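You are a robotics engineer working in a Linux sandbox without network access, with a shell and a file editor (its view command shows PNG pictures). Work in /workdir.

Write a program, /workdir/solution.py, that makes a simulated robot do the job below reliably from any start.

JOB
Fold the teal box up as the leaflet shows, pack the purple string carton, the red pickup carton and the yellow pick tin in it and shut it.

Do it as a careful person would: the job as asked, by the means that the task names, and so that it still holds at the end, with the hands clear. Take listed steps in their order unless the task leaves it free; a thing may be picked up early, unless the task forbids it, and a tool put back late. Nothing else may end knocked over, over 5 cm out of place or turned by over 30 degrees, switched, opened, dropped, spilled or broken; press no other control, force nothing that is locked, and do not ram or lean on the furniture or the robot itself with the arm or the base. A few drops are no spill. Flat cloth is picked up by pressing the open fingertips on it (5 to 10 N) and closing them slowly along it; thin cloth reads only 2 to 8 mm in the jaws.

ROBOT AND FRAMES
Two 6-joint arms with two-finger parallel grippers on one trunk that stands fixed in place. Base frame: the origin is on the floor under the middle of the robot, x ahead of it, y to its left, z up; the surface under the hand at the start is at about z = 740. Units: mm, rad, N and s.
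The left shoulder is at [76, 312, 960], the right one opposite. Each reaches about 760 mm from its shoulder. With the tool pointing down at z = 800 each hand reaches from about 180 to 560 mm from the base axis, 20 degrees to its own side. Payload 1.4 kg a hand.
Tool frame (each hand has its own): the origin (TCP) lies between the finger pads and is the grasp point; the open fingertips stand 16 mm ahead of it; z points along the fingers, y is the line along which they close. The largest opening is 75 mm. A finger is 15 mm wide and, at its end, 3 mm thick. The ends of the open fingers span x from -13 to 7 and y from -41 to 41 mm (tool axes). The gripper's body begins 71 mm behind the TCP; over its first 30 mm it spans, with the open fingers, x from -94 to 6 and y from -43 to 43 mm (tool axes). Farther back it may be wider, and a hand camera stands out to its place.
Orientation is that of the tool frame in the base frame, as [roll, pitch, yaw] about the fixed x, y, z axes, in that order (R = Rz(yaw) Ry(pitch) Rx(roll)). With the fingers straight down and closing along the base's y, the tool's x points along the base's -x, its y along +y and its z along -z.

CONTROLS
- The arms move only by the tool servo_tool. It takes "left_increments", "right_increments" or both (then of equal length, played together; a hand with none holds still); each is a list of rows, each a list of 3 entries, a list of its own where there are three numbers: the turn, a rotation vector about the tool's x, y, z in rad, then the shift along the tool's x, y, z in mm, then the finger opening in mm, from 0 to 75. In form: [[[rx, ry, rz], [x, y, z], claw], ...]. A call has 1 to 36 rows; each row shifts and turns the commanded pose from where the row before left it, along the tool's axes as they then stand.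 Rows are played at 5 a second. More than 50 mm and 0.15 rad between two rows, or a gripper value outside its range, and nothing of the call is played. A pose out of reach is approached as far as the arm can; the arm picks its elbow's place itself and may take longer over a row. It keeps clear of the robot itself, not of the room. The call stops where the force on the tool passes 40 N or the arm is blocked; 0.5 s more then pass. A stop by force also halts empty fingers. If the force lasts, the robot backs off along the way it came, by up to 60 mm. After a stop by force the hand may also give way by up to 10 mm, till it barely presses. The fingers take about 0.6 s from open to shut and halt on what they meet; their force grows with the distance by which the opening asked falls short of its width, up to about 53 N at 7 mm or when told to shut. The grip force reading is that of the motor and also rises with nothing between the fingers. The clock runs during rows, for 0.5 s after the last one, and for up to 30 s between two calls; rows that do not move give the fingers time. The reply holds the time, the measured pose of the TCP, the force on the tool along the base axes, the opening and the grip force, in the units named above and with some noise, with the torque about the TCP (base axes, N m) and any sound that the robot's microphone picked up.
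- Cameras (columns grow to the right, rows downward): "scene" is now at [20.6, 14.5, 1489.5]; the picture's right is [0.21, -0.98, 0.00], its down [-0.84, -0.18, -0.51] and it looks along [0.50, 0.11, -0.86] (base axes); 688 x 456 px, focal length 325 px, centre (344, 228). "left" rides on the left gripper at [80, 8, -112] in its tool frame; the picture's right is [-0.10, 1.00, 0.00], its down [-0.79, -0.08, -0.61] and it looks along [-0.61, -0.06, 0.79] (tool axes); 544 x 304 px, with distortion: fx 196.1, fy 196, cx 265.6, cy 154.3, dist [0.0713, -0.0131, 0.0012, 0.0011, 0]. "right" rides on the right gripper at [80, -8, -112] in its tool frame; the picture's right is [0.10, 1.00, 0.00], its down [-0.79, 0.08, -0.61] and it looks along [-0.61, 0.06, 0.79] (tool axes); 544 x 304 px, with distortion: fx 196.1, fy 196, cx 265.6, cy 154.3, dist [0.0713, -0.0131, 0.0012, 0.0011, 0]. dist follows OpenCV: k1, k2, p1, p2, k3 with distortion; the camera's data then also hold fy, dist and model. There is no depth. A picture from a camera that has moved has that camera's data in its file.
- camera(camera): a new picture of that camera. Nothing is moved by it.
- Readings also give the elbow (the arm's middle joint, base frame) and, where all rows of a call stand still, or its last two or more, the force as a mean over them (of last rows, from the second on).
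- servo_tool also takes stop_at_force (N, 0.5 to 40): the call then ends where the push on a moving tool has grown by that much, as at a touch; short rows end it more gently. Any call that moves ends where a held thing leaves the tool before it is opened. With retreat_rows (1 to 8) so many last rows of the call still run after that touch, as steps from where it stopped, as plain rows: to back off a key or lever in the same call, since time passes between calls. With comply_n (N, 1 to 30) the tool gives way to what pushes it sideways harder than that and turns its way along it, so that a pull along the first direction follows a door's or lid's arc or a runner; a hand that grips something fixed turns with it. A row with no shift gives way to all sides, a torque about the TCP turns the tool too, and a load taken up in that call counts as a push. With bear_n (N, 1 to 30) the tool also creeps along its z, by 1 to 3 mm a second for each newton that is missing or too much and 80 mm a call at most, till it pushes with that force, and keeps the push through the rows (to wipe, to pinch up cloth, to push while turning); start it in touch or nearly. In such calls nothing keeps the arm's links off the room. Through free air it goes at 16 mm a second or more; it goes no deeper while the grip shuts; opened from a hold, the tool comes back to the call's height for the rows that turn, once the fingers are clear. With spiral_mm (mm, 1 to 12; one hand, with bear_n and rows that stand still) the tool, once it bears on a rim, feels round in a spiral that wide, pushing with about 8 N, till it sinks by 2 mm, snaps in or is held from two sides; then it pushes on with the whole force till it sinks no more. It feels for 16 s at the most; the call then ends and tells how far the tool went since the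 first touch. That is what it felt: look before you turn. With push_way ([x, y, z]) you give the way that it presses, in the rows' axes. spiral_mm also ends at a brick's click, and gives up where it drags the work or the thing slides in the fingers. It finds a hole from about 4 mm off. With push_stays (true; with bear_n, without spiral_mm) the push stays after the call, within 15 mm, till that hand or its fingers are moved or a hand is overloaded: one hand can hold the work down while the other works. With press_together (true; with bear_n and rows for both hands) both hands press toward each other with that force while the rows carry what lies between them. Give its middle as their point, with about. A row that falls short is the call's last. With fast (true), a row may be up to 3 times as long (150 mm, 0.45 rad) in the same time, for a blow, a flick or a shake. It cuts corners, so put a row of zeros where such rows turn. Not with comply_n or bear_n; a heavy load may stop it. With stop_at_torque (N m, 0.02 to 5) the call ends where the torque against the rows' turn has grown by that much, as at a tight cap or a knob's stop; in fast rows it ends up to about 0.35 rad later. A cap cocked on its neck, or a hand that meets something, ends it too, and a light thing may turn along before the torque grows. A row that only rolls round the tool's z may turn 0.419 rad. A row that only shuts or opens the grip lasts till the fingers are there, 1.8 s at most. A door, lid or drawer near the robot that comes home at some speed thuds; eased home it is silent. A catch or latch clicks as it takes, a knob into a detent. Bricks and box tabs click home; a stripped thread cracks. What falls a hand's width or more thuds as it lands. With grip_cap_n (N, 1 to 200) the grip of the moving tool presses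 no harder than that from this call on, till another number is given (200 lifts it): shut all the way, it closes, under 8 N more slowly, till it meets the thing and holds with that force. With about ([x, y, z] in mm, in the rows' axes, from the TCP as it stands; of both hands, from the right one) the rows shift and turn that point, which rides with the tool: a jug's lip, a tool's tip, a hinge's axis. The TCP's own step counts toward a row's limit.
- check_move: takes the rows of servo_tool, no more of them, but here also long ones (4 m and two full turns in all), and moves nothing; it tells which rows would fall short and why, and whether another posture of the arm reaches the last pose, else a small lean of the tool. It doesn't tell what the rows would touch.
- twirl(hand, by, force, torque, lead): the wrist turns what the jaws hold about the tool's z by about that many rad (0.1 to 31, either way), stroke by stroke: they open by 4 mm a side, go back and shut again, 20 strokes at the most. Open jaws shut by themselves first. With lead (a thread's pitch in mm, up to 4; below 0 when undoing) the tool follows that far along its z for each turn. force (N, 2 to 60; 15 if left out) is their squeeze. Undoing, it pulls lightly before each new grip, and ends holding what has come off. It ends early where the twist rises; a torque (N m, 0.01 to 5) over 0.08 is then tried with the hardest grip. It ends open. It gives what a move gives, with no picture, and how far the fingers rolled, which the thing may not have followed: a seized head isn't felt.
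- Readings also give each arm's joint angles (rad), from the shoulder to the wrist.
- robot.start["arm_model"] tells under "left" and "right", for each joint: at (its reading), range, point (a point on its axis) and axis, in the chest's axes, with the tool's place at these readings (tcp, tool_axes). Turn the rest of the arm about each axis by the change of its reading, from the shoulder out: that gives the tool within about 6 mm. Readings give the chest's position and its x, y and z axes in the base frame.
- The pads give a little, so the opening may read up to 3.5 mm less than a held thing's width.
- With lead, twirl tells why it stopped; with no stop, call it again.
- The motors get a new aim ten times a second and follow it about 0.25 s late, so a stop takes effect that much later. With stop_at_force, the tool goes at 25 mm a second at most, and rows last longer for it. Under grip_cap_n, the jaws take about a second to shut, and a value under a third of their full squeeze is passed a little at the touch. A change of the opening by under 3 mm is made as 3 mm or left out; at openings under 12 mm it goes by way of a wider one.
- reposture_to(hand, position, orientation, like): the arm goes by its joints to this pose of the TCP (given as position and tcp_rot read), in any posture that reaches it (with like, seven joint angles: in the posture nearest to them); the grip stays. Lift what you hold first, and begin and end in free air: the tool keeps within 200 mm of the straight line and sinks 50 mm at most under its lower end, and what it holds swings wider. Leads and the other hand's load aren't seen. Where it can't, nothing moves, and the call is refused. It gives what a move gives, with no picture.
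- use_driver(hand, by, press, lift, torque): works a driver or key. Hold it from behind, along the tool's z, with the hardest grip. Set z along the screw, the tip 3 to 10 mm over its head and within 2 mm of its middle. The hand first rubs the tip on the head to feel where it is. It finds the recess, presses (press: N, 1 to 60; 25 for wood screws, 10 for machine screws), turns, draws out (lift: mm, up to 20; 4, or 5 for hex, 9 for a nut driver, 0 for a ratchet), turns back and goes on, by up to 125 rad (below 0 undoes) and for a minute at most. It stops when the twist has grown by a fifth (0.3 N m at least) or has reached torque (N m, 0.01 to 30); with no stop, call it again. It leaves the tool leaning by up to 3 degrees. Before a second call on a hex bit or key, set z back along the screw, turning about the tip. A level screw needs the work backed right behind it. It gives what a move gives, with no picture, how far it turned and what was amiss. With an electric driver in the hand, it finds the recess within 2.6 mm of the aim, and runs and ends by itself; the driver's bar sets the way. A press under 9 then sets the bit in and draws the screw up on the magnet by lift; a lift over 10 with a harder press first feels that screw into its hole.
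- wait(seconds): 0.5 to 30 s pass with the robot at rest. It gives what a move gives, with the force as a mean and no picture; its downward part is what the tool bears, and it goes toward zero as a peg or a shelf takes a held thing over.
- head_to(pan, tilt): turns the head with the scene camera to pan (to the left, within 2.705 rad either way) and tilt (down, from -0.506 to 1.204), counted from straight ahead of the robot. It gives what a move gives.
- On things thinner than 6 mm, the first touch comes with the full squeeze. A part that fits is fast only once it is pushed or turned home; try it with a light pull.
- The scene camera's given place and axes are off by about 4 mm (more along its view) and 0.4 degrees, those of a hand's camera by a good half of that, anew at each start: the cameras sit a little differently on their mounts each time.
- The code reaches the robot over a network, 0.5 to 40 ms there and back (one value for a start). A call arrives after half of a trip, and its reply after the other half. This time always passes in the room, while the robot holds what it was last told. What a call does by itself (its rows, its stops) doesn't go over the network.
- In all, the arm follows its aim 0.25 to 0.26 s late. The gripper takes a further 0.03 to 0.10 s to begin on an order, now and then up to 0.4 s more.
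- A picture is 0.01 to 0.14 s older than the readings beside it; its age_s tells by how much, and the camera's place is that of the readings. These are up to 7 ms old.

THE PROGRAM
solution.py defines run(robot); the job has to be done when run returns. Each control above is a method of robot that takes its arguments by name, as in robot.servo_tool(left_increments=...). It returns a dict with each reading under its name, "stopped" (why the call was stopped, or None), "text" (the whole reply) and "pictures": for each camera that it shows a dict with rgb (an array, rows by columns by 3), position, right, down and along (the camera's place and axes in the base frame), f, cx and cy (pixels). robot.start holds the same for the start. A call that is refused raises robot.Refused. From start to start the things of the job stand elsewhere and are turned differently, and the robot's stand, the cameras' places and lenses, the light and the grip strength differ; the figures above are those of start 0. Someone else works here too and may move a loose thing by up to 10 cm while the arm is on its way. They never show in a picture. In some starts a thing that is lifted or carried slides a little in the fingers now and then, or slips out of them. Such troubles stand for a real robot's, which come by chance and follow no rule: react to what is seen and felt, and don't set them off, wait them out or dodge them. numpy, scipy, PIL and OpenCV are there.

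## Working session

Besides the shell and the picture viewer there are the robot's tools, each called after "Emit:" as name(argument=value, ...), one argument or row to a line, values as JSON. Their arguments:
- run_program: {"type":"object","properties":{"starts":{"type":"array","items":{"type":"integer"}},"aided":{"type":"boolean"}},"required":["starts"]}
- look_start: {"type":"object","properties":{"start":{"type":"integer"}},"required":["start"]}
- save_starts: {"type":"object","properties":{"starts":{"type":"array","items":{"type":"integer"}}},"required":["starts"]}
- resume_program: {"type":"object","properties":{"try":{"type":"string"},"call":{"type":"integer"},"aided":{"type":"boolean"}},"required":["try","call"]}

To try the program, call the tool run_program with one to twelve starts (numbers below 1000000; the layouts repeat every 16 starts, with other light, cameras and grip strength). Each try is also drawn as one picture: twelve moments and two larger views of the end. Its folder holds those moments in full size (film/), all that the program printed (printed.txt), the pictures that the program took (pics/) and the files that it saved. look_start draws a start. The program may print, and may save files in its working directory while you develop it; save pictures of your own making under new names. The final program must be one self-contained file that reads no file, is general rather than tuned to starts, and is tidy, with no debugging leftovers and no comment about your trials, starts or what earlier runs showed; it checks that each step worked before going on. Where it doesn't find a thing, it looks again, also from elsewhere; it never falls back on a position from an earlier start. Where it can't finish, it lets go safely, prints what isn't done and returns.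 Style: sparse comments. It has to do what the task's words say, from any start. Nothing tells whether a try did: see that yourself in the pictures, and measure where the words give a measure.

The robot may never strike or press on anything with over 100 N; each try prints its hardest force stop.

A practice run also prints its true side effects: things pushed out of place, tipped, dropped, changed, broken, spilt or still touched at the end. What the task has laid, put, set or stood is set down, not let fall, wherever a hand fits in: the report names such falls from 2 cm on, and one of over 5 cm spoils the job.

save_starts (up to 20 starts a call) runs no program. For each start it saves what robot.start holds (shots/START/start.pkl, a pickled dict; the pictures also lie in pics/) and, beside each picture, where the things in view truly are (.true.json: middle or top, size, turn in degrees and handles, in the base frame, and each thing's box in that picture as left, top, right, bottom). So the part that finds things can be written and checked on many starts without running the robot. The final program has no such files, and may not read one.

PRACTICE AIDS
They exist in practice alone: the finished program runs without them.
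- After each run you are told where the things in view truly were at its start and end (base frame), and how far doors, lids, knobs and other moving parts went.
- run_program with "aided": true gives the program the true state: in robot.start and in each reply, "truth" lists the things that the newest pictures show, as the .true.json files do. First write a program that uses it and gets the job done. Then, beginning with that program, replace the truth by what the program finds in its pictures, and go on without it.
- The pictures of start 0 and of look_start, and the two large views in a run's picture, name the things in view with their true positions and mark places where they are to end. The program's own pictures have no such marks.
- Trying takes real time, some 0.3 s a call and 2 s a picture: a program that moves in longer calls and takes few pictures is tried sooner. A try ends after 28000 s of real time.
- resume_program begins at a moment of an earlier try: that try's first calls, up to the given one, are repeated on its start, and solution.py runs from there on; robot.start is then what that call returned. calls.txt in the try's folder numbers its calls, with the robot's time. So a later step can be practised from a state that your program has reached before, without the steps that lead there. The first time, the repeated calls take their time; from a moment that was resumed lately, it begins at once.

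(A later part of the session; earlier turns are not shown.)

```bash
cd /workdir; cat src/e.py | sed -n 1,450p
```

```text
# ---------------------------------------------------------------- poses at the box

def on_panel(box, panel, x, y, way, hand, opening=0, aside=0):
    """Fingertips at a point of a panel, in its plane, pointing the given way; hand tells on which side the camera is."""
    Q = box.frame(panel)[1] @ Rz(way) @ np.array([[0, 0, 1], [hand, 0, 0], [0, hand, 0]])
    return tip(box.point(x, y, CARD / 2 + aside, panel), Q, opening)


def on_side(box, side, angle, r, lean, opening=0, aside=0):
    s = 1 if side == 'far side' else -1
    return on_panel(box.but({side: angle}), side, s * (101.5 + r), -20, 90 + s * (90 - lean), s, opening, aside)


def on_wall(box, x, z, opening=0, up=0):
    """Astride the folded front wall, from above; the left hand's place is at x < 0, where it has to lean more."""
    return altered(tip(box.point(x, 88.2, z), box.B @ Ry(-32 if x < 0 else -21) @ DOWN, opening), up)


def from_front(box, elevation, lean=21):
    """The left hand's turn for jaws that close across the front wall; the steeper it is, the more it leans sideways."""
    return box.B @ Rx(elevation - 90) @ Ry(-np.interp(elevation, (45, 88), (0, lean))) @ DOWN


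def poke(box, panel, x, y, azimuth, elevation, off=1, opening=0):
    """Shut fingertips at the outer face of a panel."""
    Q = Rz(azimuth - 90) @ Rx(90 - elevation) @ DOWN if azimuth > 0 else Rz(azimuth + 90) @ Rx(elevation - 90) @ DOWN
    return tip(box.point(x, y, -off, panel), box.B @ Q, opening)


def rolled(box, angle, x):
    return box.turned(box.point(x, 0, 0), rot(box.B[:, 1] * np.radians(angle)))


def roll_of(box):
    return -np.degrees(np.arcsin(box.B[2, 0]))


# Pushes at the flat blank's edge: place and direction. It turns about the centre of its friction as it slides.
NUDGES = ([(s * x, y, -s, 0) for s in (1, -1) for x, y in ((153, 112), (155, -70), (142, -270))]
          + [(x, y, 0, -np.sign(y)) for x, y in ((126, 147.7), (-126, 147.7), (0, 203), (132, -147.7), (-132, -147.7))])
CENTRE, GYRATION = (0, -73), 180


def twist(nudge):
    x, y, u, v = nudge
    return V(u, v, np.degrees((x - CENTRE[0]) * v - (y - CENTRE[1]) * u) / GYRATION ** 2)


def nudged(box, nudge, length, n=5):
    u, v, turn = twist(nudge) * length / n
    way = [box]
    for _ in range(n):
        box = box.turned(box.point(*CENTRE), Rz(turn))
        box = box.but(o=box.o + box.B @ Rz(-turn / 2) @ V(u, v, 0))
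        way.append(box)
    return way[1:]


def require(condition, otherwise):
    if not condition:
        raise Setback(otherwise)


class Job(Rig):
    def __init__(self, robot):
        super().__init__(robot)
        self.holding = self.way_back = None
        self.setbacks = self.setbacks_here = 0

    # ------------------------------------------------------------ getting ready

    def survey(self):
        for arm in self.arms:
            self.park(arm)
        for pan in (-0.1, -0.5, 0.3):
            self.take(self.robot.head_to(pan=pan, tilt=1.05))
            view = self.view('scene')
            box = find_box(view, Box(np.zeros(3), np.eye(3)), range(-60, 61, 4))
            if trust([view], box) > 0.6:
                break
        else:
            raise Setback('the flat box is not to be seen')
        seen = fit([view], box.level(), spread_of(6, 6, 0.5, 1, 0))[0]
        self.box = seen.level()
        c, C = camera_pose(view.picture)
        view.pose = corrected(view.pose, seen, self.box)
        self.scene_error = C.T @ (view.pose[0] - c), C.T @ view.pose[1]
        self.near, self.leaflet = find_table(view, self.box)
        self.end = self.box.cloud()[:, 1].min()
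        self.find_items(view)

    def calibrate(self, arm, count):
        """Learn the arm's errors from what its camera sees of the flat blank in varied postures."""
        box, known, rng = self.box, arm.sights, np.random.default_rng(self.setbacks + len(arm.sights))
        picture, rim, tried = self.robot.start['pictures'][arm.name], box.rim()[0][RIM_CUT], 0
        for _ in range(3000):
            p = box.point(*rng.uniform((-100, -200, 80), (80, 140, 170)))
            azimuth = np.degrees(np.arctan2(p[1] - 300 * arm.side, p[0] - 60))
            pose = p, Rz(azimuth) @ Ry(rng.uniform(-40, 15)) @ Rx(rng.uniform(-30, 30)) @ Rz(rng.uniform(-100, 100)) @ DOWN, 0
            u = project(picture, (p + pose[1] @ arm.mount[0], pose[1] @ arm.mount[1]), rim)
            if ((u > 0) & (u < (544, 170))).all(1).mean() < 0.38 or self.room([{arm: [pose]}]) < ROOMY:
                continue
            self.travel(arm, pose, rest=3)
            view, tried = self.view(arm.name), tried + 1
            seen = sight(view, box)
            if seen:
                arm.learn(arm.sights + [(arm.posture_of(view.picture), *seen)])
            if len(arm.sights) == len(known) + count or tried == count + 4:
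                break
        enough, sights, arm.sights = len(arm.sights) >= len(known) + count - 1, arm.sights, known
        self.park(arm)
        self.look()
        require(enough and np.linalg.norm((self.box.place - box.place) * (1, 1, 3)) < 4, 'the blank was not seen lying still')
        arm.sights = sights

    def lay_out(self):
        """Push the blank by its edges till its near side juts over the table's edge."""
        right, x = self.right, self.near + 124

        def worth(y):
            box = self.box.placed(x, y, 0)
            room = min(self.box_room([box]), self.box_room([box.placed(x, y - 30, 0)]), self.room(self.choose(self.hold_options(box))[1]))
            return min(room, 0.12) - 0.0008 * abs(y - self.box.o[1])
        for _ in range(12):
            goal = self.box.placed(x, max(self.box.o[1] + np.arange(-90, 91, 15), key=worth), 0)
            if (abs(self.box.place - goal.place) < (7, 16, 4.5)).all():
                return
            way, (reach, press, push, end) = self.plan_nudge(goal)
            self.begin(reach)
            self.go(press, step=6)
            self.go(push, step=12)
            for _ in range(2):
                lag = (tip_of(end[right][0]) - tip_of(right.pose)) * (1, 1, 0)
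                self.go({right: [(right.goal[0] + 0.9 * lag, *right.goal[1:])]})
            self.box = way[-1]
            self.go({right: [altered(right.pose, up=4), altered(right.pose, up=50)]}, rest=0)
            self.park(right)
            self.look()
        raise Setback('the blank does not go where it is pushed')

    def plan_nudge(self, goal):
        """Split the blank's way to the goal into pushes, and plan the longest that the hand can make."""
        box, weights = self.box, V(1 / 3, 1 / 8, 1 / 1.5)
        turn = goal.place[2] - box.place[2]
        wanted = V(*((goal.point(*CENTRE) - box.point(*CENTRE)) @ box.B @ Rz(turn / 2))[:2], turn)
        for floor in (0.04, -0.03):
            nudges = list(NUDGES)
            while nudges:
                lengths = nnls(np.array([(*(twist(nudge) * weights), 0.015) for nudge in nudges]).T, V(*(wanted * weights), 0))[0]
                nudge, length = nudges.pop(lengths.argmax()), min(lengths.max(), 60)
                way = nudged(box, nudge, length)
                worth, plan = self.choose(self.nudge_options(nudge, way), floor=floor)
                gaps = np.array([(self.leaflet_gap(cloud), self.item_gap(cloud)) for cloud in (b.cloud() for b in [box] + way)])
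                if plan and length > 3 and (gaps[1:] > np.minimum(0, gaps[0] - 2)).all():
                    return way, plan
        raise Setback('the blank cannot be pushed')

    def nudge_options(self, nudge, way):
        right, (x, y, u, v) = self.right, nudge
        reach = [box.point(x - off * u, y - off * v)[0] - self.near for box, off in ((self.box, 14), (way[-1], 0))]
        if min(reach) < 8 and max(reach) > -10:
            return
        for spin in ((90, -90) if u else (0,)):
            for lean in ((0, 15, 30, 40) if u <= 0 else (0, -15)):
                def pose(box, off=3, z=0):
                    Q = box.B @ Ry(-lean) @ Rz(spin) @ DOWN
                    return tip(box.point(x - off * u, y - off * v, z) - 7 * Q[:, 0] * bool(lean and v), Q)
                yield 0.001 * abs(lean - 10), [
                    {right: [pose(self.box, 12, 70), pose(self.box, 12, 12)]},
                    {right: [right.pushing(pose(self.box, 12), V(0, 0, -2.5))]},
                    {right: [right.pushing(pose(box), V(0, 0, -2.5)) for box in [self.box] + way]}, {right: [pose(way[-1])]}]

    # ------------------------------------------------------------ holding and moving the box

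    def hold_options(self, box):
        left, right = self.arms

        def under(y, z, opening=OPEN):
            return tip(box.point(-10, y, z), box.B @ Rx(-40) @ DOWN, opening, 1)
        for yaw in (20, 50, 90, 105):
            for lean in ((0, 8) if yaw < 90 else (0, 10, 18, 26)):
                press = [tip(box.point(-145, -30, z), box.B @ Ry(lean) @ Rz(yaw) @ DOWN) for z in (45, 15, -3.5)]
                press[2] = right.pushing(press[2], V(0, 0, -3))
                yield 0.0005 * yaw + 0.002 * lean, [
                    {right: press[:2], left: [under(230, 110)]}, {right: press[2:]},
                    {left: [under(235, 50), under(212, 18), under(178, 2)]}, {right: press[1::-1]},
                    {left: [under(178 - 25 * t, 2, OPEN * (1 - t)) for t in shares(10)]}]

    def take_hold(self):
        """Tip the blank over the table's edge, so that the left hand gets a finger under the inner wall, and pinch that."""
        left, right = self.arms
        self.lay_out()
        reach, press, enter, release, pinch = self.choose(self.hold_options(self.box))[1]
        flat = self.box
        self.begin(reach)
        self.go(press, rest=2, step=2)
        for _ in range(4):
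            self.box = max((flat.turned(V(self.near, 0, TABLE), Ry(-a)) for a in range(0, 36, 2)), key=partial(merit, [self.view('scene')]))
            if roll_of(self.box) < -15:
                break
            self.go({right: [altered(right.goal, up=-3)]}, rest=2, step=2)
        tipped, self.box = roll_of(self.box) < -13, flat
        require(tipped, 'the blank does not tip')
        self.go(enter, rest=2, step=8)
        self.go({right: release[right][:1]}, rest=0, step=3)
        self.go(release, rest=0)
        self.go(pinch, rest=4)
        self.box = flat.placed(*flat.point(0, -28)[:2], flat.place[2]).but({'wall top': 11, 'inner wall': 30})
        self.park(right)
        self.check_grip(left)
        self.holding = 'inner wall'
        self.look()

    def take_hold_again(self):
        """Pin the base, and pinch the inner wall where it stands bent up from the table."""
        left, right = self.arms
        self.expect({'inner wall': (0, 18, 40)})
        self.look()
        box = self.box
        pin = self.pin(box)
        self.begin({right: pin[:2]}, rest=0)
        self.go({right: pin[2:]}, step=8)
        self.begin({left: [tip(box.point(-10, y, z), box.B @ Rx(-55) @ DOWN, 40, 1) for y, z in ((235, 60), (215, 3), (180, 3))]}, step=10)
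        self.go({left: [tip(box.point(-10, 173, 14), box.B @ Rx(-40) @ DOWN)]}, rest=4, step=4)
        self.go({right: pin[1::-1]}, rest=0)
        self.box = box.but({'wall top': 11, 'inner wall': 30})
        self.park(right)
        self.check_grip(left)
        self.holding = 'inner wall'
        self.look()

    def pin(self, box):
        poses = [tip(box.point(22, -40, z), box.B @ Rx(15) @ DOWN) for z in (100, 10, CARD)]
        return poses[:2] + [self.right.pushing(poses[2], V(0, 0, -14))]

    def check_grip(self, arm, layers=1):
        require(0.9 < arm.width < 11 if layers == 1 else 6 < arm.width < 12.5, f'the {arm.name} hand has missed the card')

    def hold_blank(self, elevation=50):
        """The left hand's pose on the inner wall for any pose of the box, to carry it or to pin it."""
        if self.holding != 'inner wall' or self.left.width < 0.9:
            self.let_go(self.left)
            self.take_hold_again()
        x, y, z = (tip_of(self.left.pose) - self.box.o) @ self.box.B
        across = self.box.B.T @ self.left.pose[1][:, 0]
        Q = Rz(np.degrees(np.arctan2(-across[1], -across[0]))) @ Rx(elevation - 90) @ DOWN
        return lambda box, press=0: self.left.pushing(tip(box.point(x, y, np.clip(z, 16, 30)), box.B @ Q), V(0, 0, -press))

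    def hold_wall(self, arm, x, z):
        """Take the box by its front wall; return the hand's pose for any pose of the box."""
        if arm is self.right or self.holding != ('front wall', x, z) or arm.width < 6:
            if arm is self.left and self.holding:
                self.let_go(arm)
            self.begin({arm: [on_wall(self.box, x, 78, 34), on_wall(self.box, x, z, 34)]})
            self.go({arm: [on_wall(self.box, x, z)]}, rest=3)
            self.check_grip(arm, 2)
            if arm is self.left:
                self.holding = 'front wall', x, z
        return lambda box, press=0: on_wall(box, x, z, up=-press)

    def let_go(self, arm):
        if arm is self.left:
            self.holding = None
        pose = altered(arm.pose, up=1, opening=min(OPEN, arm.width + 22))
        self.go({arm: [pose]}, rest=2, grip_cap_n=200)
        ways = [[{arm: [altered(pose, up, back)]}] for up, back in ((0, 55), (30, 30), (55, 0), (20, 15))]
        self.go(self.choose((0.03 * k, way) for k, way in enumerate(ways))[1][0], rest=0)

    def box_room(self, way):
        """The leeway of a box that slides this way: from the items, the leaflet, the trunk and the table's edges."""
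        end = way[-1].cloud()
        clear = min((self.item_gap(box.cloud()) - 4) / 100 / t for box, t in zip(way, shares(len(way))))
        return min(ROOMY, clear, self.leaflet_gap(end) / 100, trunk_gap(end) / 100,
                   (end[:, 0].mean() - self.near + 5) / 300, (way[-1].point(0, -150)[1] - self.end) / 300)

    def spot(self, home, options, arm, carry):
        """The place near home where the next step has the most room, or None if the box may stay."""
        def cost(place):
            return abs(place - home) @ (0.0008, 0.0005, 0.003)

        def worth(place, price, best):
            way, floor = self.box.slid(place), best + price
            room = self.box_room(way) if ROOMY > floor else floor
            if room > floor:
                room = min(room, self.room([{arm: [carry(box) for box in way[2:]]}], floor=floor))
            if room > floor:
                room = min(room, self.choose(options(way[-1]), {arm: carry(way[-1])} if arm is self.left else (), floor)[0])
            return room - price if room > floor else -9.0
        here = self.box.place
        best, choice = worth(here, cost(here) - 0.04, -9.0), None
        for steps in (product(range(-80, 81, 20), range(-150, 61, 30), range(-30, 31, 10)), product((-10, 0, 10), (-15, 0, 15), (-5, 0, 5))):
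            for place in sorted(np.array(list(steps)) + (home if choice is None else choice), key=cost):
                value = worth(place, cost(place), best)
                if value > best:
                    best, choice = value, place
        return choice

    def arrange(self, home, options, carry, arm=None):
        """Slide the box to a good place for the next step, pin it there, and plan that step."""
        arm = arm or self.left
        place = self.spot(V(*home), options, arm, carry)
        if place is not None:
            if arm is self.left:
                self.park(self.right)
            for lead in (0, 1):
                way = [self.box] + self.box.slid(place + lead * (place - self.box.place))
                self.box = self.box.placed(*place)
                self.go({arm: [carry(box) for box in way] + [carry(way[-1]), carry(way[-1], 6)]}, rest=2, step=14)
                self.look()
                if np.linalg.norm((place - self.box.place) * (1, 1, 2)) < 7:
                    break
        elif self.holding:
            self.go({arm: [carry(self.box, 6)]})
        return self.choose(options(self.box), {arm: arm.pose} if arm is self.left else ())[1]

    def bend(self, plan, seconds, angles):
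        """Pinch a panel with the right hand, hold it bent beyond its angle till the crease has set, and let it back."""
        reach, pinch, fold, leave = plan
        self.begin(reach)
        self.go(pinch, rest=3)
        self.check_grip(self.right)
        self.expect(angles)
        self.go(fold, rest=2)
        self.wait(seconds)
        self.go(leave, rest=2)
        self.look('right')

    # ------------------------------------------------------------ sides and ears

    def side_options(self, side, carry, flat):
        """Roll the blank about its other edge or the table's, so that the right hand can get round this side."""
        far = side == 'far side'
        for roll in ((-38, -44) if far else (15, 20)):
            box = rolled(flat, roll, max(self.near - flat.o[0], -142) if far else 150)
            for cost, plan in self.pinch_options(side, carry, box):
                yield cost + 0.005 * (abs(roll) - (38 if far else 15)), [{self.left: [carry(box, 1)]}] + plan

    def pinch_options(self, side, carry, box):
        s, right = 1 if side == 'far side' else -1, self.right
        edge = box.point(155 * s, 0, panel=side)
        for bend in ((28, 34, 40) if s > 0 else (34, 40, 46)):
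            below = 53.5 * sin(bend - box.angles[side]) + 12
            wide = min(OPEN, below + 22)
            for lean in (25, 35, 15):
                def pose(t):
                    return on_side(box, side, bend, 17, lean, wide * t, (wide / 2 - below) * t)

                def above(back, steeper):
                    p, Q, opening = altered(pose(1), back=back)
                    turn = rot(box.B[:, 1] * np.radians(-s * steeper))
                    return edge + turn @ (p - edge), turn @ Q, opening
                yield 0.006 * (bend - (28 if s > 0 else 34)) + 0.002 * abs(lean - 27), [
                    {right: [above(65, 20), above(40, 15), above(20, 6), pose(1)]}, {right: [pose(1 - t) for t in shares(5)]},
                    self.lowering(side, carry, box.but({side: bend}), 20, lean),
                    *self.first_fold(side, self.lowered(side, box), 20, lean)]

    def lowered(self, side, box):
        return box.placed(max(box.o[0] + (25 if side == 'far side' else -15), self.near + 25), *box.place[1:])

    def lowering(self, side, carry, box, r, lean):
        flat = self.lowered(side, box)
        way = [box.but((), *blend((box.o, box.B, 0), (flat.o, flat.B, 0), t)[:2]) for t in shares(6)]
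        angles = box.angles[side] + (90 - box.angles[side]) * shares(6)
        return {self.left: [carry(b, 2) for b in way], self.right: [on_side(b, side, a, r, lean) for b, a in zip(way, angles)]}

    def first_fold(self, side, box, r, lean):
        return [{self.right: [altered(on_side(box, side, a, r, lean), up=-6) for a in (95, 105, 115, 126)]},
                {self.right: [on_side(box, side, a, r, lean) for a in (115, 100, 85)] + [on_side(box, side, 80, d, lean, 60) for d in (r, 90)]}]

    def raise_side(self, side):
        left, right = self.arms
        if self.box.angles[side] > 52:
            return
        carry = self.hold_blank()
        home = V(365 if side == 'far side' else 425, -165, 0)
        place = self.spot(home, partial(self.side_options, side, carry), left, carry)
        way = [self.box] + self.box.slid(self.box.place if place is None else place)
        roll = self.choose(self.side_options(side, carry, way[-1]))[1][0][left][0]
        self.park(right)
        self.go({left: [carry(box) for box in way] + [roll]}, rest=2, step=12)
        held = carry(way[-1], 1)
        self.box = way[-1].but(o=roll[0] + roll[1] @ held[1].T @ (way[-1].o - held[0]), B=roll[1] @ held[1].T @ way[-1].B)
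        self.look(lifted=True)
        reach, pinch = self.choose(self.pinch_options(side, self.hold_blank(), self.box), {left: left.pose})[1][:2]
        self.begin(reach)
        self.expect({side: (0, 32, 50)})
        self.go(pinch, rest=4)
        self.check_grip(right)
        self.look(lifted=True)
        o, B = self.box.frame(side)
        r, lean = abs((tip_of(right.pose) - o) @ B[:, 0]) - 101.5, np.degrees(np.arcsin(right.goal[1][:, 2] @ B[:, 1]))
        self.go(self.lowering(side, self.hold_blank(), self.box, r, lean), rest=2)
        self.box = self.lowered(side, self.box)
        self.expect({side: (30, 68, 95)})
        fold, leave = self.first_fold(side, self.box, r, lean)
        self.go(fold, rest=5)
        self.go(leave, rest=2)
        self.look('right')
        require(self.box.angles[side] > 52, f'the {side} has not come up')

    def overbend_options(self, side, box):
        right = self.right
        for top in (150, 146):
            for lean in ((15, 25, 5) if side == 'far side' else (35, 25, 42)):
                def pose(angle, opening=0, r=14):
                    return on_side(box, side, angle, r, lean, opening)
                yield 0.02 * (150 - top) + 0.001 * abs(lean - (15 if side == 'far side' else 35)), [
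                    {right: [pose(80, 54, 90), pose(80, 54)]}, {right: [pose(80)]},
                    {right: [altered(pose(a), up=-6) for a in np.linspace(85, top, 8)]},
                    {right: [pose(a) for a in (140, 125, 110, 100, 90)] + [pose(90, 50), pose(90, 50, 95)]}]

    def set_side(self, side):
        plan = self.arrange((390, -185, 0) if side == 'far side' else (365, -165, 0), partial(self.overbend_options, side), self.hold_blank())
        ears = {side.replace('side', ear): (-27, -14, 3) for ear in ('front ear', 'back ear')}
        self.bend(plan, 10, {side: (55, 87, 100), **ears})
        require(self.box.angles[side] > 81, f'the {side} springs back too far')

    def ear_options(self, ear, box):
        right, side = self.right, ear.split()[0] + ' side'
        s, end = 1 if 'far' in ear else -1, 1 if 'front' in ear else -1
        start = max(box.angles[ear], 12)
        # At the far ears the sloping edge of the finger faces the side wall, so it has to keep off the crease.
        for r in (41, 37, 33):
            for lean in ((-14, -7, 0) if s > 0 else (0, 10, -10)):
                def pose(angle, opening=0, back=0):
                    bent = box.but({side: 87, ear: angle})
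                    return altered(on_panel(bent, ear, 142 if s > 0 else -138, end * (88.2 + r), 90 + s * (90 - end * lean), -end, opening), back=back)
                shift = pose(box.angles[ear])[0] - pose(start)[0]
                yield 0.006 * (41 - r) + 0.002 * abs(lean + 14 * (s > 0)), [
                    {right: [(p + shift, Q, w) for p, Q, w in (pose(start, 55, 45), pose(start, 55))]}, {right: [pose(start)]},
                    {right: [pose(a) for a in np.linspace(start, 150, 10)[1:]]},
                    {right: [pose(a) for a in (135, 120, 105, 90)] + [pose(90, 40), pose(90, 40, 45)]}]

    def fold_ear(self, ear):
        if self.box.angles[ear] < 70:
            carry = self.hold_blank(33 if ear == 'far front ear' else 50)
            self.bend(self.arrange((392, -230, 0), partial(self.ear_options, ear), carry), 5, {ear: (-20, 85, 105)})
            require(self.box.angles[ear] >= 70, f'the {ear} is not folded in')

    # ------------------------------------------------------------ front wall

    def front_wall_options(self, box):
        for lean in (21, 29):
            hand = partial(from_front, box, lean=lean)
            yield 0.005 * (lean - 21), self.front_wall_plan(box, hand) + self.seating_plan(box, hand)

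    def front_wall_plan(self, box, hand):
        left, right = self.arms
```

```bash
cd /workdir; cat src/e.py | sed -n 451,880p
```

```text
        pin = self.pin(box)

        def lower_finger(y, z, elevation, opening, inward=0, down=0):
            return left.pushing(tip(box.point(0, y, z), hand(elevation), opening, 1), box.B @ V(0, -inward, -down), 1)

        def behind(angle, r, elevation, opening, force=0, off=0):
            wall = box.but({'front wall': angle})
            pose = tip(wall.point(0, 91.5 + r, -off, 'front wall'), hand(elevation), opening, 1)
            return left.pushing(pose, wall.frame('front wall')[1][:, 2] * force, 1)

        def astride(bend, inward, down, z, off=0):
            top = np.interp(bend, (50, 100, 180), (48, 78, 88))
            wall = box.but({'front wall': 90, 'wall top': top, 'inner wall': bend - top})
            outer = wall.point(0, 90 + z, 0, 'front wall')
            span = (outer - wall.point(0, 179.4, -off, 'inner wall')) @ box.B
            pose = tip(outer, hand(np.clip(np.degrees(np.arctan2(span[1], -span[2])), 33, 88)), np.linalg.norm(span), 1)
            return left.pushing(pose, box.B @ V(0, -inward, -down))

        def deep(z, width, down=0, opening=None):
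            return altered(left.pushing(tip(box.point(-5, 90.5, z), hand(86), width, 1), V(0, 0, -down)), opening=opening)
        return [
            {right: pin[:2]}, {right: pin[2:]},
            {left: [lower_finger(165, 22, 35, 17), lower_finger(137, 8, 35, 17, 1.5)]}, {left: [lower_finger(138, 8, 35, 0, 1, 1)]},
            {left: [lower_finger(y, 3, elevation, 0, 0, 9) for y, elevation in ((141, 40), (145, 55), (145, 70), (145, 88))]},
            {left: [behind(angle, 56, 88, 0, force) for angle, force in ((3, 0), (15, 3), (30, 5), (45, 6), (62, 6))]},
            {left: [behind(35, 56, 84, 0), behind(35, 57, 82, 30, off=8), lower_finger(160, 20, 60, OPEN)]},
            {left: [lower_finger(165, 9, 36, OPEN), lower_finger(134, 10, 33, OPEN)],
             right: [right.pushing(tip(box.point(22, -40, CARD), pin[0][1]), box.B @ V(0, 3, -15))]},
            {left: [behind(a, 44, 33, OPEN, np.interp(a, (25, 60, 88, 90), (0, 5.5, 8.5, 10))) for a in (25, 35, 45, 55, 65, 72, 80, 88, 90)]},
            {left: [astride(*a) for a in ((55, 10, 0, 45, 6), (75, 9, 4, 41), (95, 8, 8, 35), (115, 7, 10, 30),
                                          (130, 6, 10, 28), (145, 5, 10, 27), (160, 4, 9, 26))]},
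            {left: [deep(22, 22, 6), deep(14, 26, 7), deep(7, 30, 7), deep(7, 30), deep(8, 22), deep(8, 14), deep(8, 9, opening=0)]},
            {left: [deep(9, 9, opening=24)], right: pin[1::-1]}]

    def seating_plan(self, box, hand):
        def pose(z, opening=0):
            return tip(box.point(-5, 88.2, z), hand(88), opening)
        return [{self.left: moves} for moves in ([pose(21, 24)], [pose(21)], [self.left.pushing(pose(13), V(0, 0, -17))],
                                                 [pose(13)], [pose(13, 30)], [on_wall(box, -10, 72, 30)])]

    def seat_tabs(self, plan):
        """A light grip that slides down the folded wall draws the tabs into the mouths of their slots."""
        astride, shut, slide, ease, release, leave = plan
        self.go(astride)
        self.go(shut, rest=4)
        self.check_grip(self.left, 2)
        self.go(slide, rest=3, step=8, grip_cap_n=9)
        self.go(ease, step=12)
        self.go(release, rest=2, grip_cap_n=200)
        self.go(leave, rest=0)
        for arm in self.arms:
            self.park(arm)
        self.look()

    def fold_front_wall(self):
        left, right = self.arms
        plan = self.arrange((392, -230, 0), self.front_wall_options, self.hold_blank())
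        reach, pin, deepen, pinch, bend, lift, release, under, raise_up, roll_over, squeeze, unpin, *seating = plan
        self.begin(reach, rest=0)
        self.go(pin, step=6)
        self.holding = None
        self.go({left: [left.pose, altered(left.pose, up=3, opening=17)] + deepen[left]}, step=10)
        self.go(pinch, rest=3)
        self.check_grip(left)
        self.expect({'front wall': (0, 90, 96)})
        self.go(bend, rest=2)
        self.wait(6)
        self.go(lift, rest=2)
        self.go(release)
        self.go(under)
        self.go(raise_up, rest=2, step=15)
        for pose in roll_over[left] + squeeze[left]:
            self.go({left: [pose]}, rest=2, step=12)
        self.check_grip(left, 2)
        self.box = self.box.but({'wall top': 88, 'inner wall': 92, **{k: 89 for k in CREASES if 'side' in k or 'front ear' in k}})
        self.go({left: unpin[left]}, rest=2)
        self.go(unpin, rest=0)
        self.park(right)
        self.seat_tabs(seating)
        require(self.box.angles['front wall'] > 82, 'the front wall has sprung open')

    def lock_options(self, box):
        left = self.left
        for x in (-10, -40):
            for azimuth in (0, 25, -20):
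                Q = box.B @ Rz(azimuth) @ Rx(-60) @ DOWN
                pose = box.point(x, 84.5, 57) - 6 * Q[:, 1], Q, 0
                yield 0.001 * abs(x) + 0.002 * abs(azimuth), [
                    {left: [altered(pose, up=30), altered(pose, up=4)]},
                    {left: [left.pushing(pose, V(0, 0, -force)) for force in (0, 4, 8, 12, 16 + 2 * self.setbacks_here)]}]

    def lock_front_wall(self):
        """Press the wall's top with the flank of a finger till the tabs click into the base."""
        left = self.left
        if self.setbacks_here:
            self.travel(left, on_wall(self.box, -10, 72, 30))
            self.seat_tabs(self.choose((0, self.seating_plan(self.box, partial(from_front, self.box, lean=lean))) for lean in (21, 29))[1])
        reach, press = self.choose(self.lock_options(self.box))[1]
        self.begin(reach, step=10)
        self.go(press, rest=5, step=8)
        self.go({left: press[left][::-1] + reach[left][::-1]}, step=12)
        self.park(left)
        self.expect({'front wall': (30, 90, 96)})
        self.look()
        require(self.clicks >= 2 and self.box.angles['front wall'] > 80, 'the tabs have not clicked home')

    # ------------------------------------------------------------ back wall, wings and flap

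    def pitch_options(self, box):
        hinge = box.point(0, -91.5)
        way = [on_wall(box.turned(hinge, rot(box.B[:, 0] * np.radians(a))), 10, 22, up=-8) for a in (10, 20, 35, 50, 65, 76, 84)]
        yield 0, [{self.right: way}, {self.right: way[-2::-1] + [on_wall(box, 10, 22)]},
                  {self.right: [on_wall(box, 10, 22, 40), on_wall(box, 10, 75, 40)]}]

    def break_back_wall(self):
        """Tip the tray back onto its back wall, since lifting the lid would bend only the lid's crease."""
        if self.box.angles['back wall'] > 18:
            return
        pitch, lower, leave = self.arrange((440, -160, -15), self.pitch_options, self.hold_wall(self.right, 10, 21), self.right)
        self.expect({'back wall': (0, 30, 55)})
        self.go(pitch, rest=2)
        self.wait(4)
        self.go(lower)
        self.go(leave, rest=0)
        self.park(self.right)
        self.look()
        require(self.box.angles['back wall'] > 18, 'the back wall has not bent')

    def back_wall_options(self, box):
        right, start = self.right, box.angles['back wall']
        for azimuth in (62, 50, 75):
            def pose(back, lid, r, elevation, off=3):
                return poke(box.but({'back wall': back, 'lid': lid}), 'lid', -30, -r, azimuth, elevation, off)
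            way = [pose(*a) for a in ((start + 5, 0, 290, 20), (48, 0, 255, 23), (62, 0, 225, 25), (75, 0, 205, 25), (90, 2, 205, 25))]
            over = [pose(*a) for a in ((90, 8, 240, 30), (90, 20, 270, 35), (90, 37, 280, 45))]
            yield 0.001 * abs(azimuth - 62), [
                {right: [pose(start, 0, 390, 20, 45), pose(start, 0, 300, 20, 35)]}, {right: way}, {right: over},
                {right: over[-2::-1] + way[:1:-1] + [pose(42, 10, 260, 22, 25), pose(42, 10, 380, 22, 45)]}]

    def raise_back_wall(self):
        reach, lift, over, leave = self.arrange((445, -160, -15), self.back_wall_options, self.hold_wall(self.left, -25, 17))
        self.begin(reach)
        self.expect({'back wall': (20, 40, 65), 'lid': (0, 12, 35)})
        self.go(lift)
        self.wait(2)
        self.go(over)
        self.wait(6)
        self.go(leave)
        self.park(self.right)
        self.look()
        require(self.box.angles['back wall'] + self.box.angles['lid'] > 40, 'the back wall has not come up')

    def wing_options(self, wing, box):
        right, s = self.right, 1 if wing == 'far wing' else -1
        start, low = max(box.angles[wing], 8), box.angles['lid']
        for high in ((50, 36) if s > 0 else (30, 40, 20)):
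            for lean in (15, 8, 0):
                def pose(angle, lid, opening=0, back=0):
                    return altered(on_panel(box.but({wing: angle, 'lid': lid}), wing, s * 129.8, -281.6, 90 + s * lean, s, opening), back=back)
                rest = max(low, 0.5 * high)
                yield 0.003 * (15 - lean), [
                    {right: [pose(start, low, 60, 45), pose(start, low, 60)]}, {right: [pose(start, low)]},
                    {right: [pose(start + (156 - start) * t, low + (high - low) * min(1, 1.5 * t)) for t in shares(10)]},
                    {right: [pose(140, high), pose(125, high), pose(106, (high + rest) / 2), pose(90, rest), pose(90, rest, 40), pose(90, rest, 40, 45)]}]

    def fold_wing(self, wing):
        plan = self.arrange((430, -135, -55), partial(self.wing_options, wing), self.hold_wall(self.left, -25, 17))
        back = self.box.angles['back wall']
        self.bend(plan, 8, {wing: (0, 90, 110), 'back wall': (back - 12, back - 1, back + 9), 'lid': (6, 21, 36)})
        require(self.box.angles[wing] > 81, f'the {wing} springs back too far')

    def flap_options(self, box):
        right = self.right
        back, lid, start = box.angles['back wall'], box.angles['lid'], box.angles['flap'] + 5
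        for lean in (30, 15):
            for x in (10, 40):
                def pose(angle, t, opening=0, off=0):
                    sink = t * (back + lid - 15) / 2
                    bent = box.but({'back wall': back - sink, 'lid': lid - sink, 'flap': angle})
                    return altered(on_panel(bent, 'flap', x, -344, 90 - lean, 1, opening), back=off)
                yield 0.001 * (30 - lean), [
                    {right: [pose(start, 0, 65, 50), pose(start, 0, 65)]}, {right: [pose(start, 0)]},
                    {right: [pose(start + (120 - start) * t, t) for t in shares(10)]},
                    {right: [pose(96, 0.8), pose(72, 0.4), pose(70, 0.15), pose(70, 0.15, 50), pose(70, 0.15, 50, 45)]}]

    def fold_flap(self):
        plan = self.arrange((420, -140, -10), self.flap_options, self.hold_wall(self.left, -25, 17))
        self.bend(plan, 6, {'flap': (-10, 67, 90), 'back wall': (0, 8, 45), 'lid': (0, 20, 36)})
        require(self.box.angles['flap'] > 52, 'the flap springs back too far')

    # ------------------------------------------------------------ packing

    def pack_options(self, name, place, box):
        left, (length, width, _, _), slot = self.left, *ITEMS[name]
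        azimuth = np.degrees(np.arctan2(place[1] - 300, place[0] - 60))
        inward, heading = -Rz(azimuth)[:, 0], box.place[2]
        source, target = V(*place[:2], TABLE + 7 + CARD * within(box, place)), box.point(*slot, CARD + 7)
        small = length < OPEN - 10
        for turn, size in ((0, width), (180, width), (90, length), (270, length))[:4 if small else 2]:
            yaw = azimuth + (place[2] + turn - azimuth + 180) % 360 - 180
            wide = min(OPEN, size + (12 if within(box, place) else 22))
            for lean in ((30, 25) if slot[0] > 0 else (30, 25, 35, 40, 45)):
                for roll in (0, -10, 10, -20, 20):
                    def pose(p, t, opening=0):
                        return tip(p, Rz(yaw + (heading - yaw) * t) @ Rx(roll * (1 - t)) @ Ry(-lean) @ DOWN, opening)
                    top, over = source + 25 * inward * (1 - within(box, place)) + V(0, 0, 72), target + V(0, 0, 68)
                    yield 0.004 * abs(lean - 28) + 0.008 * abs(roll) + 0.05 * (size == length), [
                        {left: [pose(top - V(0, 0, 10), 0, wide), pose(source + V(0, 0, 28), 0, wide), pose(source, 0, wide)]},
                        {left: [pose(source + V(0, 0, 28), 0)] + [pose(top + (over - top) * t, t) for t in np.linspace(0, 1, 5)]},
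                        {left: [pose(target + V(0, 0, 25), 1), pose(target, 1)]},
                        {left: [pose(target, 1, size + 10), pose(over, 1, size + 10)]}]

    def set_for_packing(self):
        self.park(self.right)
        self.arrange((405, -120, -20), self.slot_options, self.hold_wall(self.left, -25, 17))
        self.let_go(self.left)

    def slot_options(self, box):
        yield 0, [{self.left: [tip(box.point(*slot, z), box.B @ Ry(-30 if slot[0] > 0 else -35) @ DOWN, 60) for _, slot in ITEMS.values() for z in (10, 78)]}]

    def find(self, name):
        """The item's place, on the table or in the box; look from elsewhere if it is not seen."""
        for pan in (None, 0.3, -0.5):
            if pan is not None:
                self.take(self.robot.head_to(pan=pan, tilt=1.05))
            place = find_item(self.view('scene'), name, (self.near - 30, self.near + 560, -450, 550), box=self.box)
            if pan is not None:
                self.take(self.robot.head_to(pan=-0.1, tilt=1.05))
            if place is not None:
                return place
        raise Setback(f'the {name} is not to be seen')

    def lies_well(self, name, place):
        x, y, _ = ((item_points(name, place) - self.box.o) @ self.box.B).T
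        return abs(x).max() < 91 and -85 < y.min() and y.max() < 73

    def drag_options(self, name, place):
        left, top = self.left, V(*place[:2], TABLE + ITEMS[name][0][2])
        way = V(430, 130, top[2]) - top
        way *= min(1, 100 / np.linalg.norm(way))
        for lean, spin in product((10, 30, 45, 56, 64), (90, -90)):
            Q = Rz(np.degrees(np.arctan2(place[1] - 300, place[0] - 60))) @ Ry(-lean) @ Rz(spin) @ DOWN
            yield 0.001 * lean, [{left: [tip(top + V(0, 0, z), Q) for z in (45, 10)]},
                                 {left: [left.pushing(tip(top + way * t, Q), V(0, 0, -3.5)) for t in (0, 0, 0.5, 1)]},
                                 {left: [tip(top + way + V(0, 0, z), Q) for z in (3, 45)]}]

    def bring_in_reach(self, name):
        """Draw an item that cannot be grasped where it lies to a better place; return where it is."""
        for attempt in range(3):
            self.park(self.left)
            self.look()
            place = self.find(name)
            self.items.pop(name, None)
            hemmed_in = gap(dots(item_points(name, place)), self.box.cloud()) < 22
            if attempt == 2 or within(self.box, place) or not hemmed_in and self.room(self.choose(self.pack_options(name, place, self.box))[1]) > 0:
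                return place
            reach, drag, leave = self.choose(self.drag_options(name, place))[1]
            self.begin(reach)
            self.go(drag, step=8)
            self.go(leave, rest=0)

    def pack(self, name):
        left = self.left
        place = self.bring_in_reach(name)
        if not self.lies_well(name, place):
            self.travel(left, self.choose(self.pack_options(name, place, self.box))[1][0][left][0], rest=3)
            seen = find_item(self.view('left'), name, (place[0] - 90, place[0] + 90, place[1] - 90, place[1] + 90), box=self.box)
            require(seen is not None and np.linalg.norm(seen[:2] - place[:2]) < 20, f'the {name} is not where it was')
            reach, carry, lower, leave = self.choose(self.pack_options(name, seen, self.box))[1]
            self.begin(reach, rest=2)
            self.go({left: [altered(left.goal, opening=0)]}, rest=4, grip_cap_n=20)
            size = leave[left][0][2] - 10
            require(size - 6 < left.width < size + 4, f'the {name} is not in the jaws')
            self.way_back = [altered(pose, opening=0) for pose in reach[left]]
            self.go(carry)
            require(left.width > size - 6, f'the {name} has slipped out')
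            self.go(lower, rest=2, step=15)
            self.way_back = None
            self.go({left: leave[left][:1]}, rest=3, grip_cap_n=200)
            self.go(leave, rest=0)
            self.park(left)
            self.look()
            place = self.find(name)
        require(self.lies_well(name, place), f'the {name} does not lie well inside')
        self.items.pop(name, None)
        self.packed[name] = place

    # ------------------------------------------------------------ shutting

    def shut_options(self, box):
        left, right = self.arms
        start, low, flap = (box.angles[k] for k in ('back wall', 'lid', 'flap'))

        def shape(lid, back=90, tuck=flap):
            return box.but({'back wall': back, 'lid': lid, 'flap': tuck})

        def cradle(lid, tuck, inward=0, down=0, slack=0):
            """One finger holds the lid down while the other bends the flap in."""
            bent = shape(lid, tuck=tuck)
            on_lid, on_flap = bent.point(10, -291, -slack, 'lid'), bent.point(10, -339, -slack, 'flap')
            _, y, z = (on_lid - on_flap) @ box.B
            pose = tip(on_flap, from_front(box, min(88, np.degrees(np.arctan2(-y, z)))), np.hypot(y, z), 1)
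            return left.pushing(pose, box.B @ V(0, -inward, -down))
        stop = poke(shape(70), 'back wall', 10, -128, 75, 40)
        for azimuth in (50, 62, 40):
            def lifting(back, lid, r, elevation, off=2):
                return poke(shape(lid, back), 'lid', -20, -r, azimuth, elevation, off)
            over = [lifting(90, low + (62 - low) * t, 283 - 40 * t, 25 + 22 * t) for t in shares(4)]
            yield 0.001 * abs(azimuth - 50), [
                {right: [lifting(start, low, 350, 20, 20), lifting(start, low, 280, 20, 16)]},
                {right: [lifting(start + (90 - start) * t, low, 283, 20 + 5 * t) for t in np.linspace(0, 1, 7)]},
                {left: [on_wall(box, -25, 30, 30)]},
                {left: [on_wall(box, -25, 72, 30), tip(box.point(-25, 160, 85), box.B @ Ry(-21) @ DOWN)]}, {right: over},
                {left: [altered(cradle(60, flap, slack=8), back=45), cradle(62, flap, slack=5), cradle(66, flap + 5, 0, 1)]},
                {right: [altered(over[-1], back=50), altered(stop, back=70), stop]},
                {left: [cradle(68, 95, 2.5, 1.5), cradle(68, 110, 4, 2), cradle(76, 105, 3.5, 2), cradle(81, 97, 3, 2)],
                 right: [right.pushing(stop, box.B @ V(0, 2, 0))]},
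                {left: [cradle(81, 97)]}, {right: [stop, altered(stop, back=60)]}]

    def shut(self):
        left, right = self.arms
        if self.box.angles['back wall'] + self.box.angles['lid'] < 168:
            if self.box.angles['flap'] < 52:
                self.fold_flap()
            plan = self.arrange((425, -130, -3), self.shut_options, self.hold_wall(left, -25, 30))
            reach, lift, release, away, over, touch, back_up, tuck, tucked, leave = plan
            self.begin(reach)
            self.expect({'back wall': (0, 89, 93), 'lid': (15, 90, 96), 'flap': (-15, 68, 100)})
            self.go(lift)
            self.holding = None
            self.go(release, rest=3)
            self.go(away)
            self.go(over)
            self.box = self.box.but({'lid': 60})
            self.begin(touch, rest=2)
            self.go(back_up, rest=2)
            self.go(tuck, rest=2, step=6)
            require(tip_of(left.pose, -1)[2] < tip_of(tucked[left][0], -1)[2] + 10, 'the flap has not gone in')
            self.box = self.box.but({'lid': 90, 'flap': 88})
            self.press_lid()
            self.go(leave, rest=0)
        else:
            self.travel(left, altered(self.on_lid(), up=50))
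            self.press_lid()
        for arm in self.arms:
            self.park(arm)
        self.doubts = {}
        self.expect({'back wall': (0, 89, 93), 'lid': (15, 90, 96), 'flap': (-15, 88, 100)})
        self.look()
        require(self.box.angles['back wall'] + self.box.angles['lid'] > 175, 'the lid stands ajar')

    def on_lid(self):
        """One fingertip on the shut lid and one on the front wall, which keeps the lid from sinking in."""
        return tip(self.box.point(10, 88, 56.3), from_front(self.box, 88), 34, 1)

    def press_lid(self):
        left, home = self.left, self.on_lid()
        self.go({left: [left.pushing(home, V(0, 0, -force)) for force in (2, 6 + 2 * self.setbacks_here)]}, rest=5, step=5)
        self.go({left: [home, altered(home, up=50)]}, rest=0, step=15)

    # ------------------------------------------------------------ the whole job

    def steps(self):
        yield 'find the box', self.survey
        yield 'calibrate the right arm', partial(self.calibrate, self.right, 6)
        yield 'lay the blank out', self.lay_out
        yield 'calibrate the right arm', partial(self.calibrate, self.right, 3)
        yield 'calibrate the left arm', partial(self.calibrate, self.left, 8)
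        yield 'take hold of the blank', self.take_hold
        for side in ('near side', 'far side'):
            yield f'raise the {side}', partial(self.raise_side, side)
            yield f'set the {side} upright', partial(self.set_side, side)
        for ear in ('near front ear', 'far front ear', 'far back ear', 'near back ear'):
            yield f'fold the {ear} in', partial(self.fold_ear, ear)
        yield 'fold the front wall', self.fold_front_wall
        yield 'lock the front wall', self.lock_front_wall
        yield 'bend the back wall', self.break_back_wall
        yield 'raise the back wall', self.raise_back_wall
        for wing in ('far wing', 'near wing'):
            yield f'fold the {wing} in', partial(self.fold_wing, wing)
        yield 'fold the flap in', self.fold_flap
        yield 'set the box ready', self.set_for_packing
        for name in ITEMS:
            yield f'pack the {name}', partial(self.pack, name)
        yield 'shut the lid', self.shut

    def recover(self):
        """Put back what is carried, take the hands off, but for a sound hold on the box, and look afresh."""
        way_back, self.way_back = self.way_back, None
        if way_back and self.left.width > 30:
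            self.go({self.left: [altered(self.left.pose, up=way_back[0][0][2] + 10 - self.left.pose[0][2], opening=0)] + way_back}, rest=2, step=20)
        for arm in (self.right, self.left):
            if not arm.parked and (arm is self.right or not self.holding or arm.width < 0.9 or arm.astray):
                self.let_go(arm)
            if arm is self.right or not self.holding:
                self.park(arm)
        if self.box:
            if self.holding == 'inner wall':
                self.go({self.left: [self.hold_blank()(self.box.level(), 6)]}, rest=2, step=12)
            self.box = self.box.level()
            self.look()

    def attempt(self, step):
        """Try a step a few times; return what went wrong last, or None."""
        trouble = None
        for self.setbacks_here in range(5):
            try:
                if trouble:
                    self.recover()
                return step()
            except (Setback, self.robot.Refused) as setback:
                trouble = str(setback)
                self.setbacks += 1
        return trouble


def within(box, place):
    return bool((abs((V(*place[:2], TABLE) - box.o) @ box.B)[:2] < (100, 90)).all())


def run(robot):
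    job = Job(robot)
    steps = list(job.steps())
    for k, (_, step) in enumerate(steps):
        trouble = job.attempt(step)
        if trouble:
            job.holding = None
            job.attempt(job.recover)
            print(f'Stopped, because {trouble}. Not done:', '; '.join(what for what, _ in steps[k:]))
            return
```

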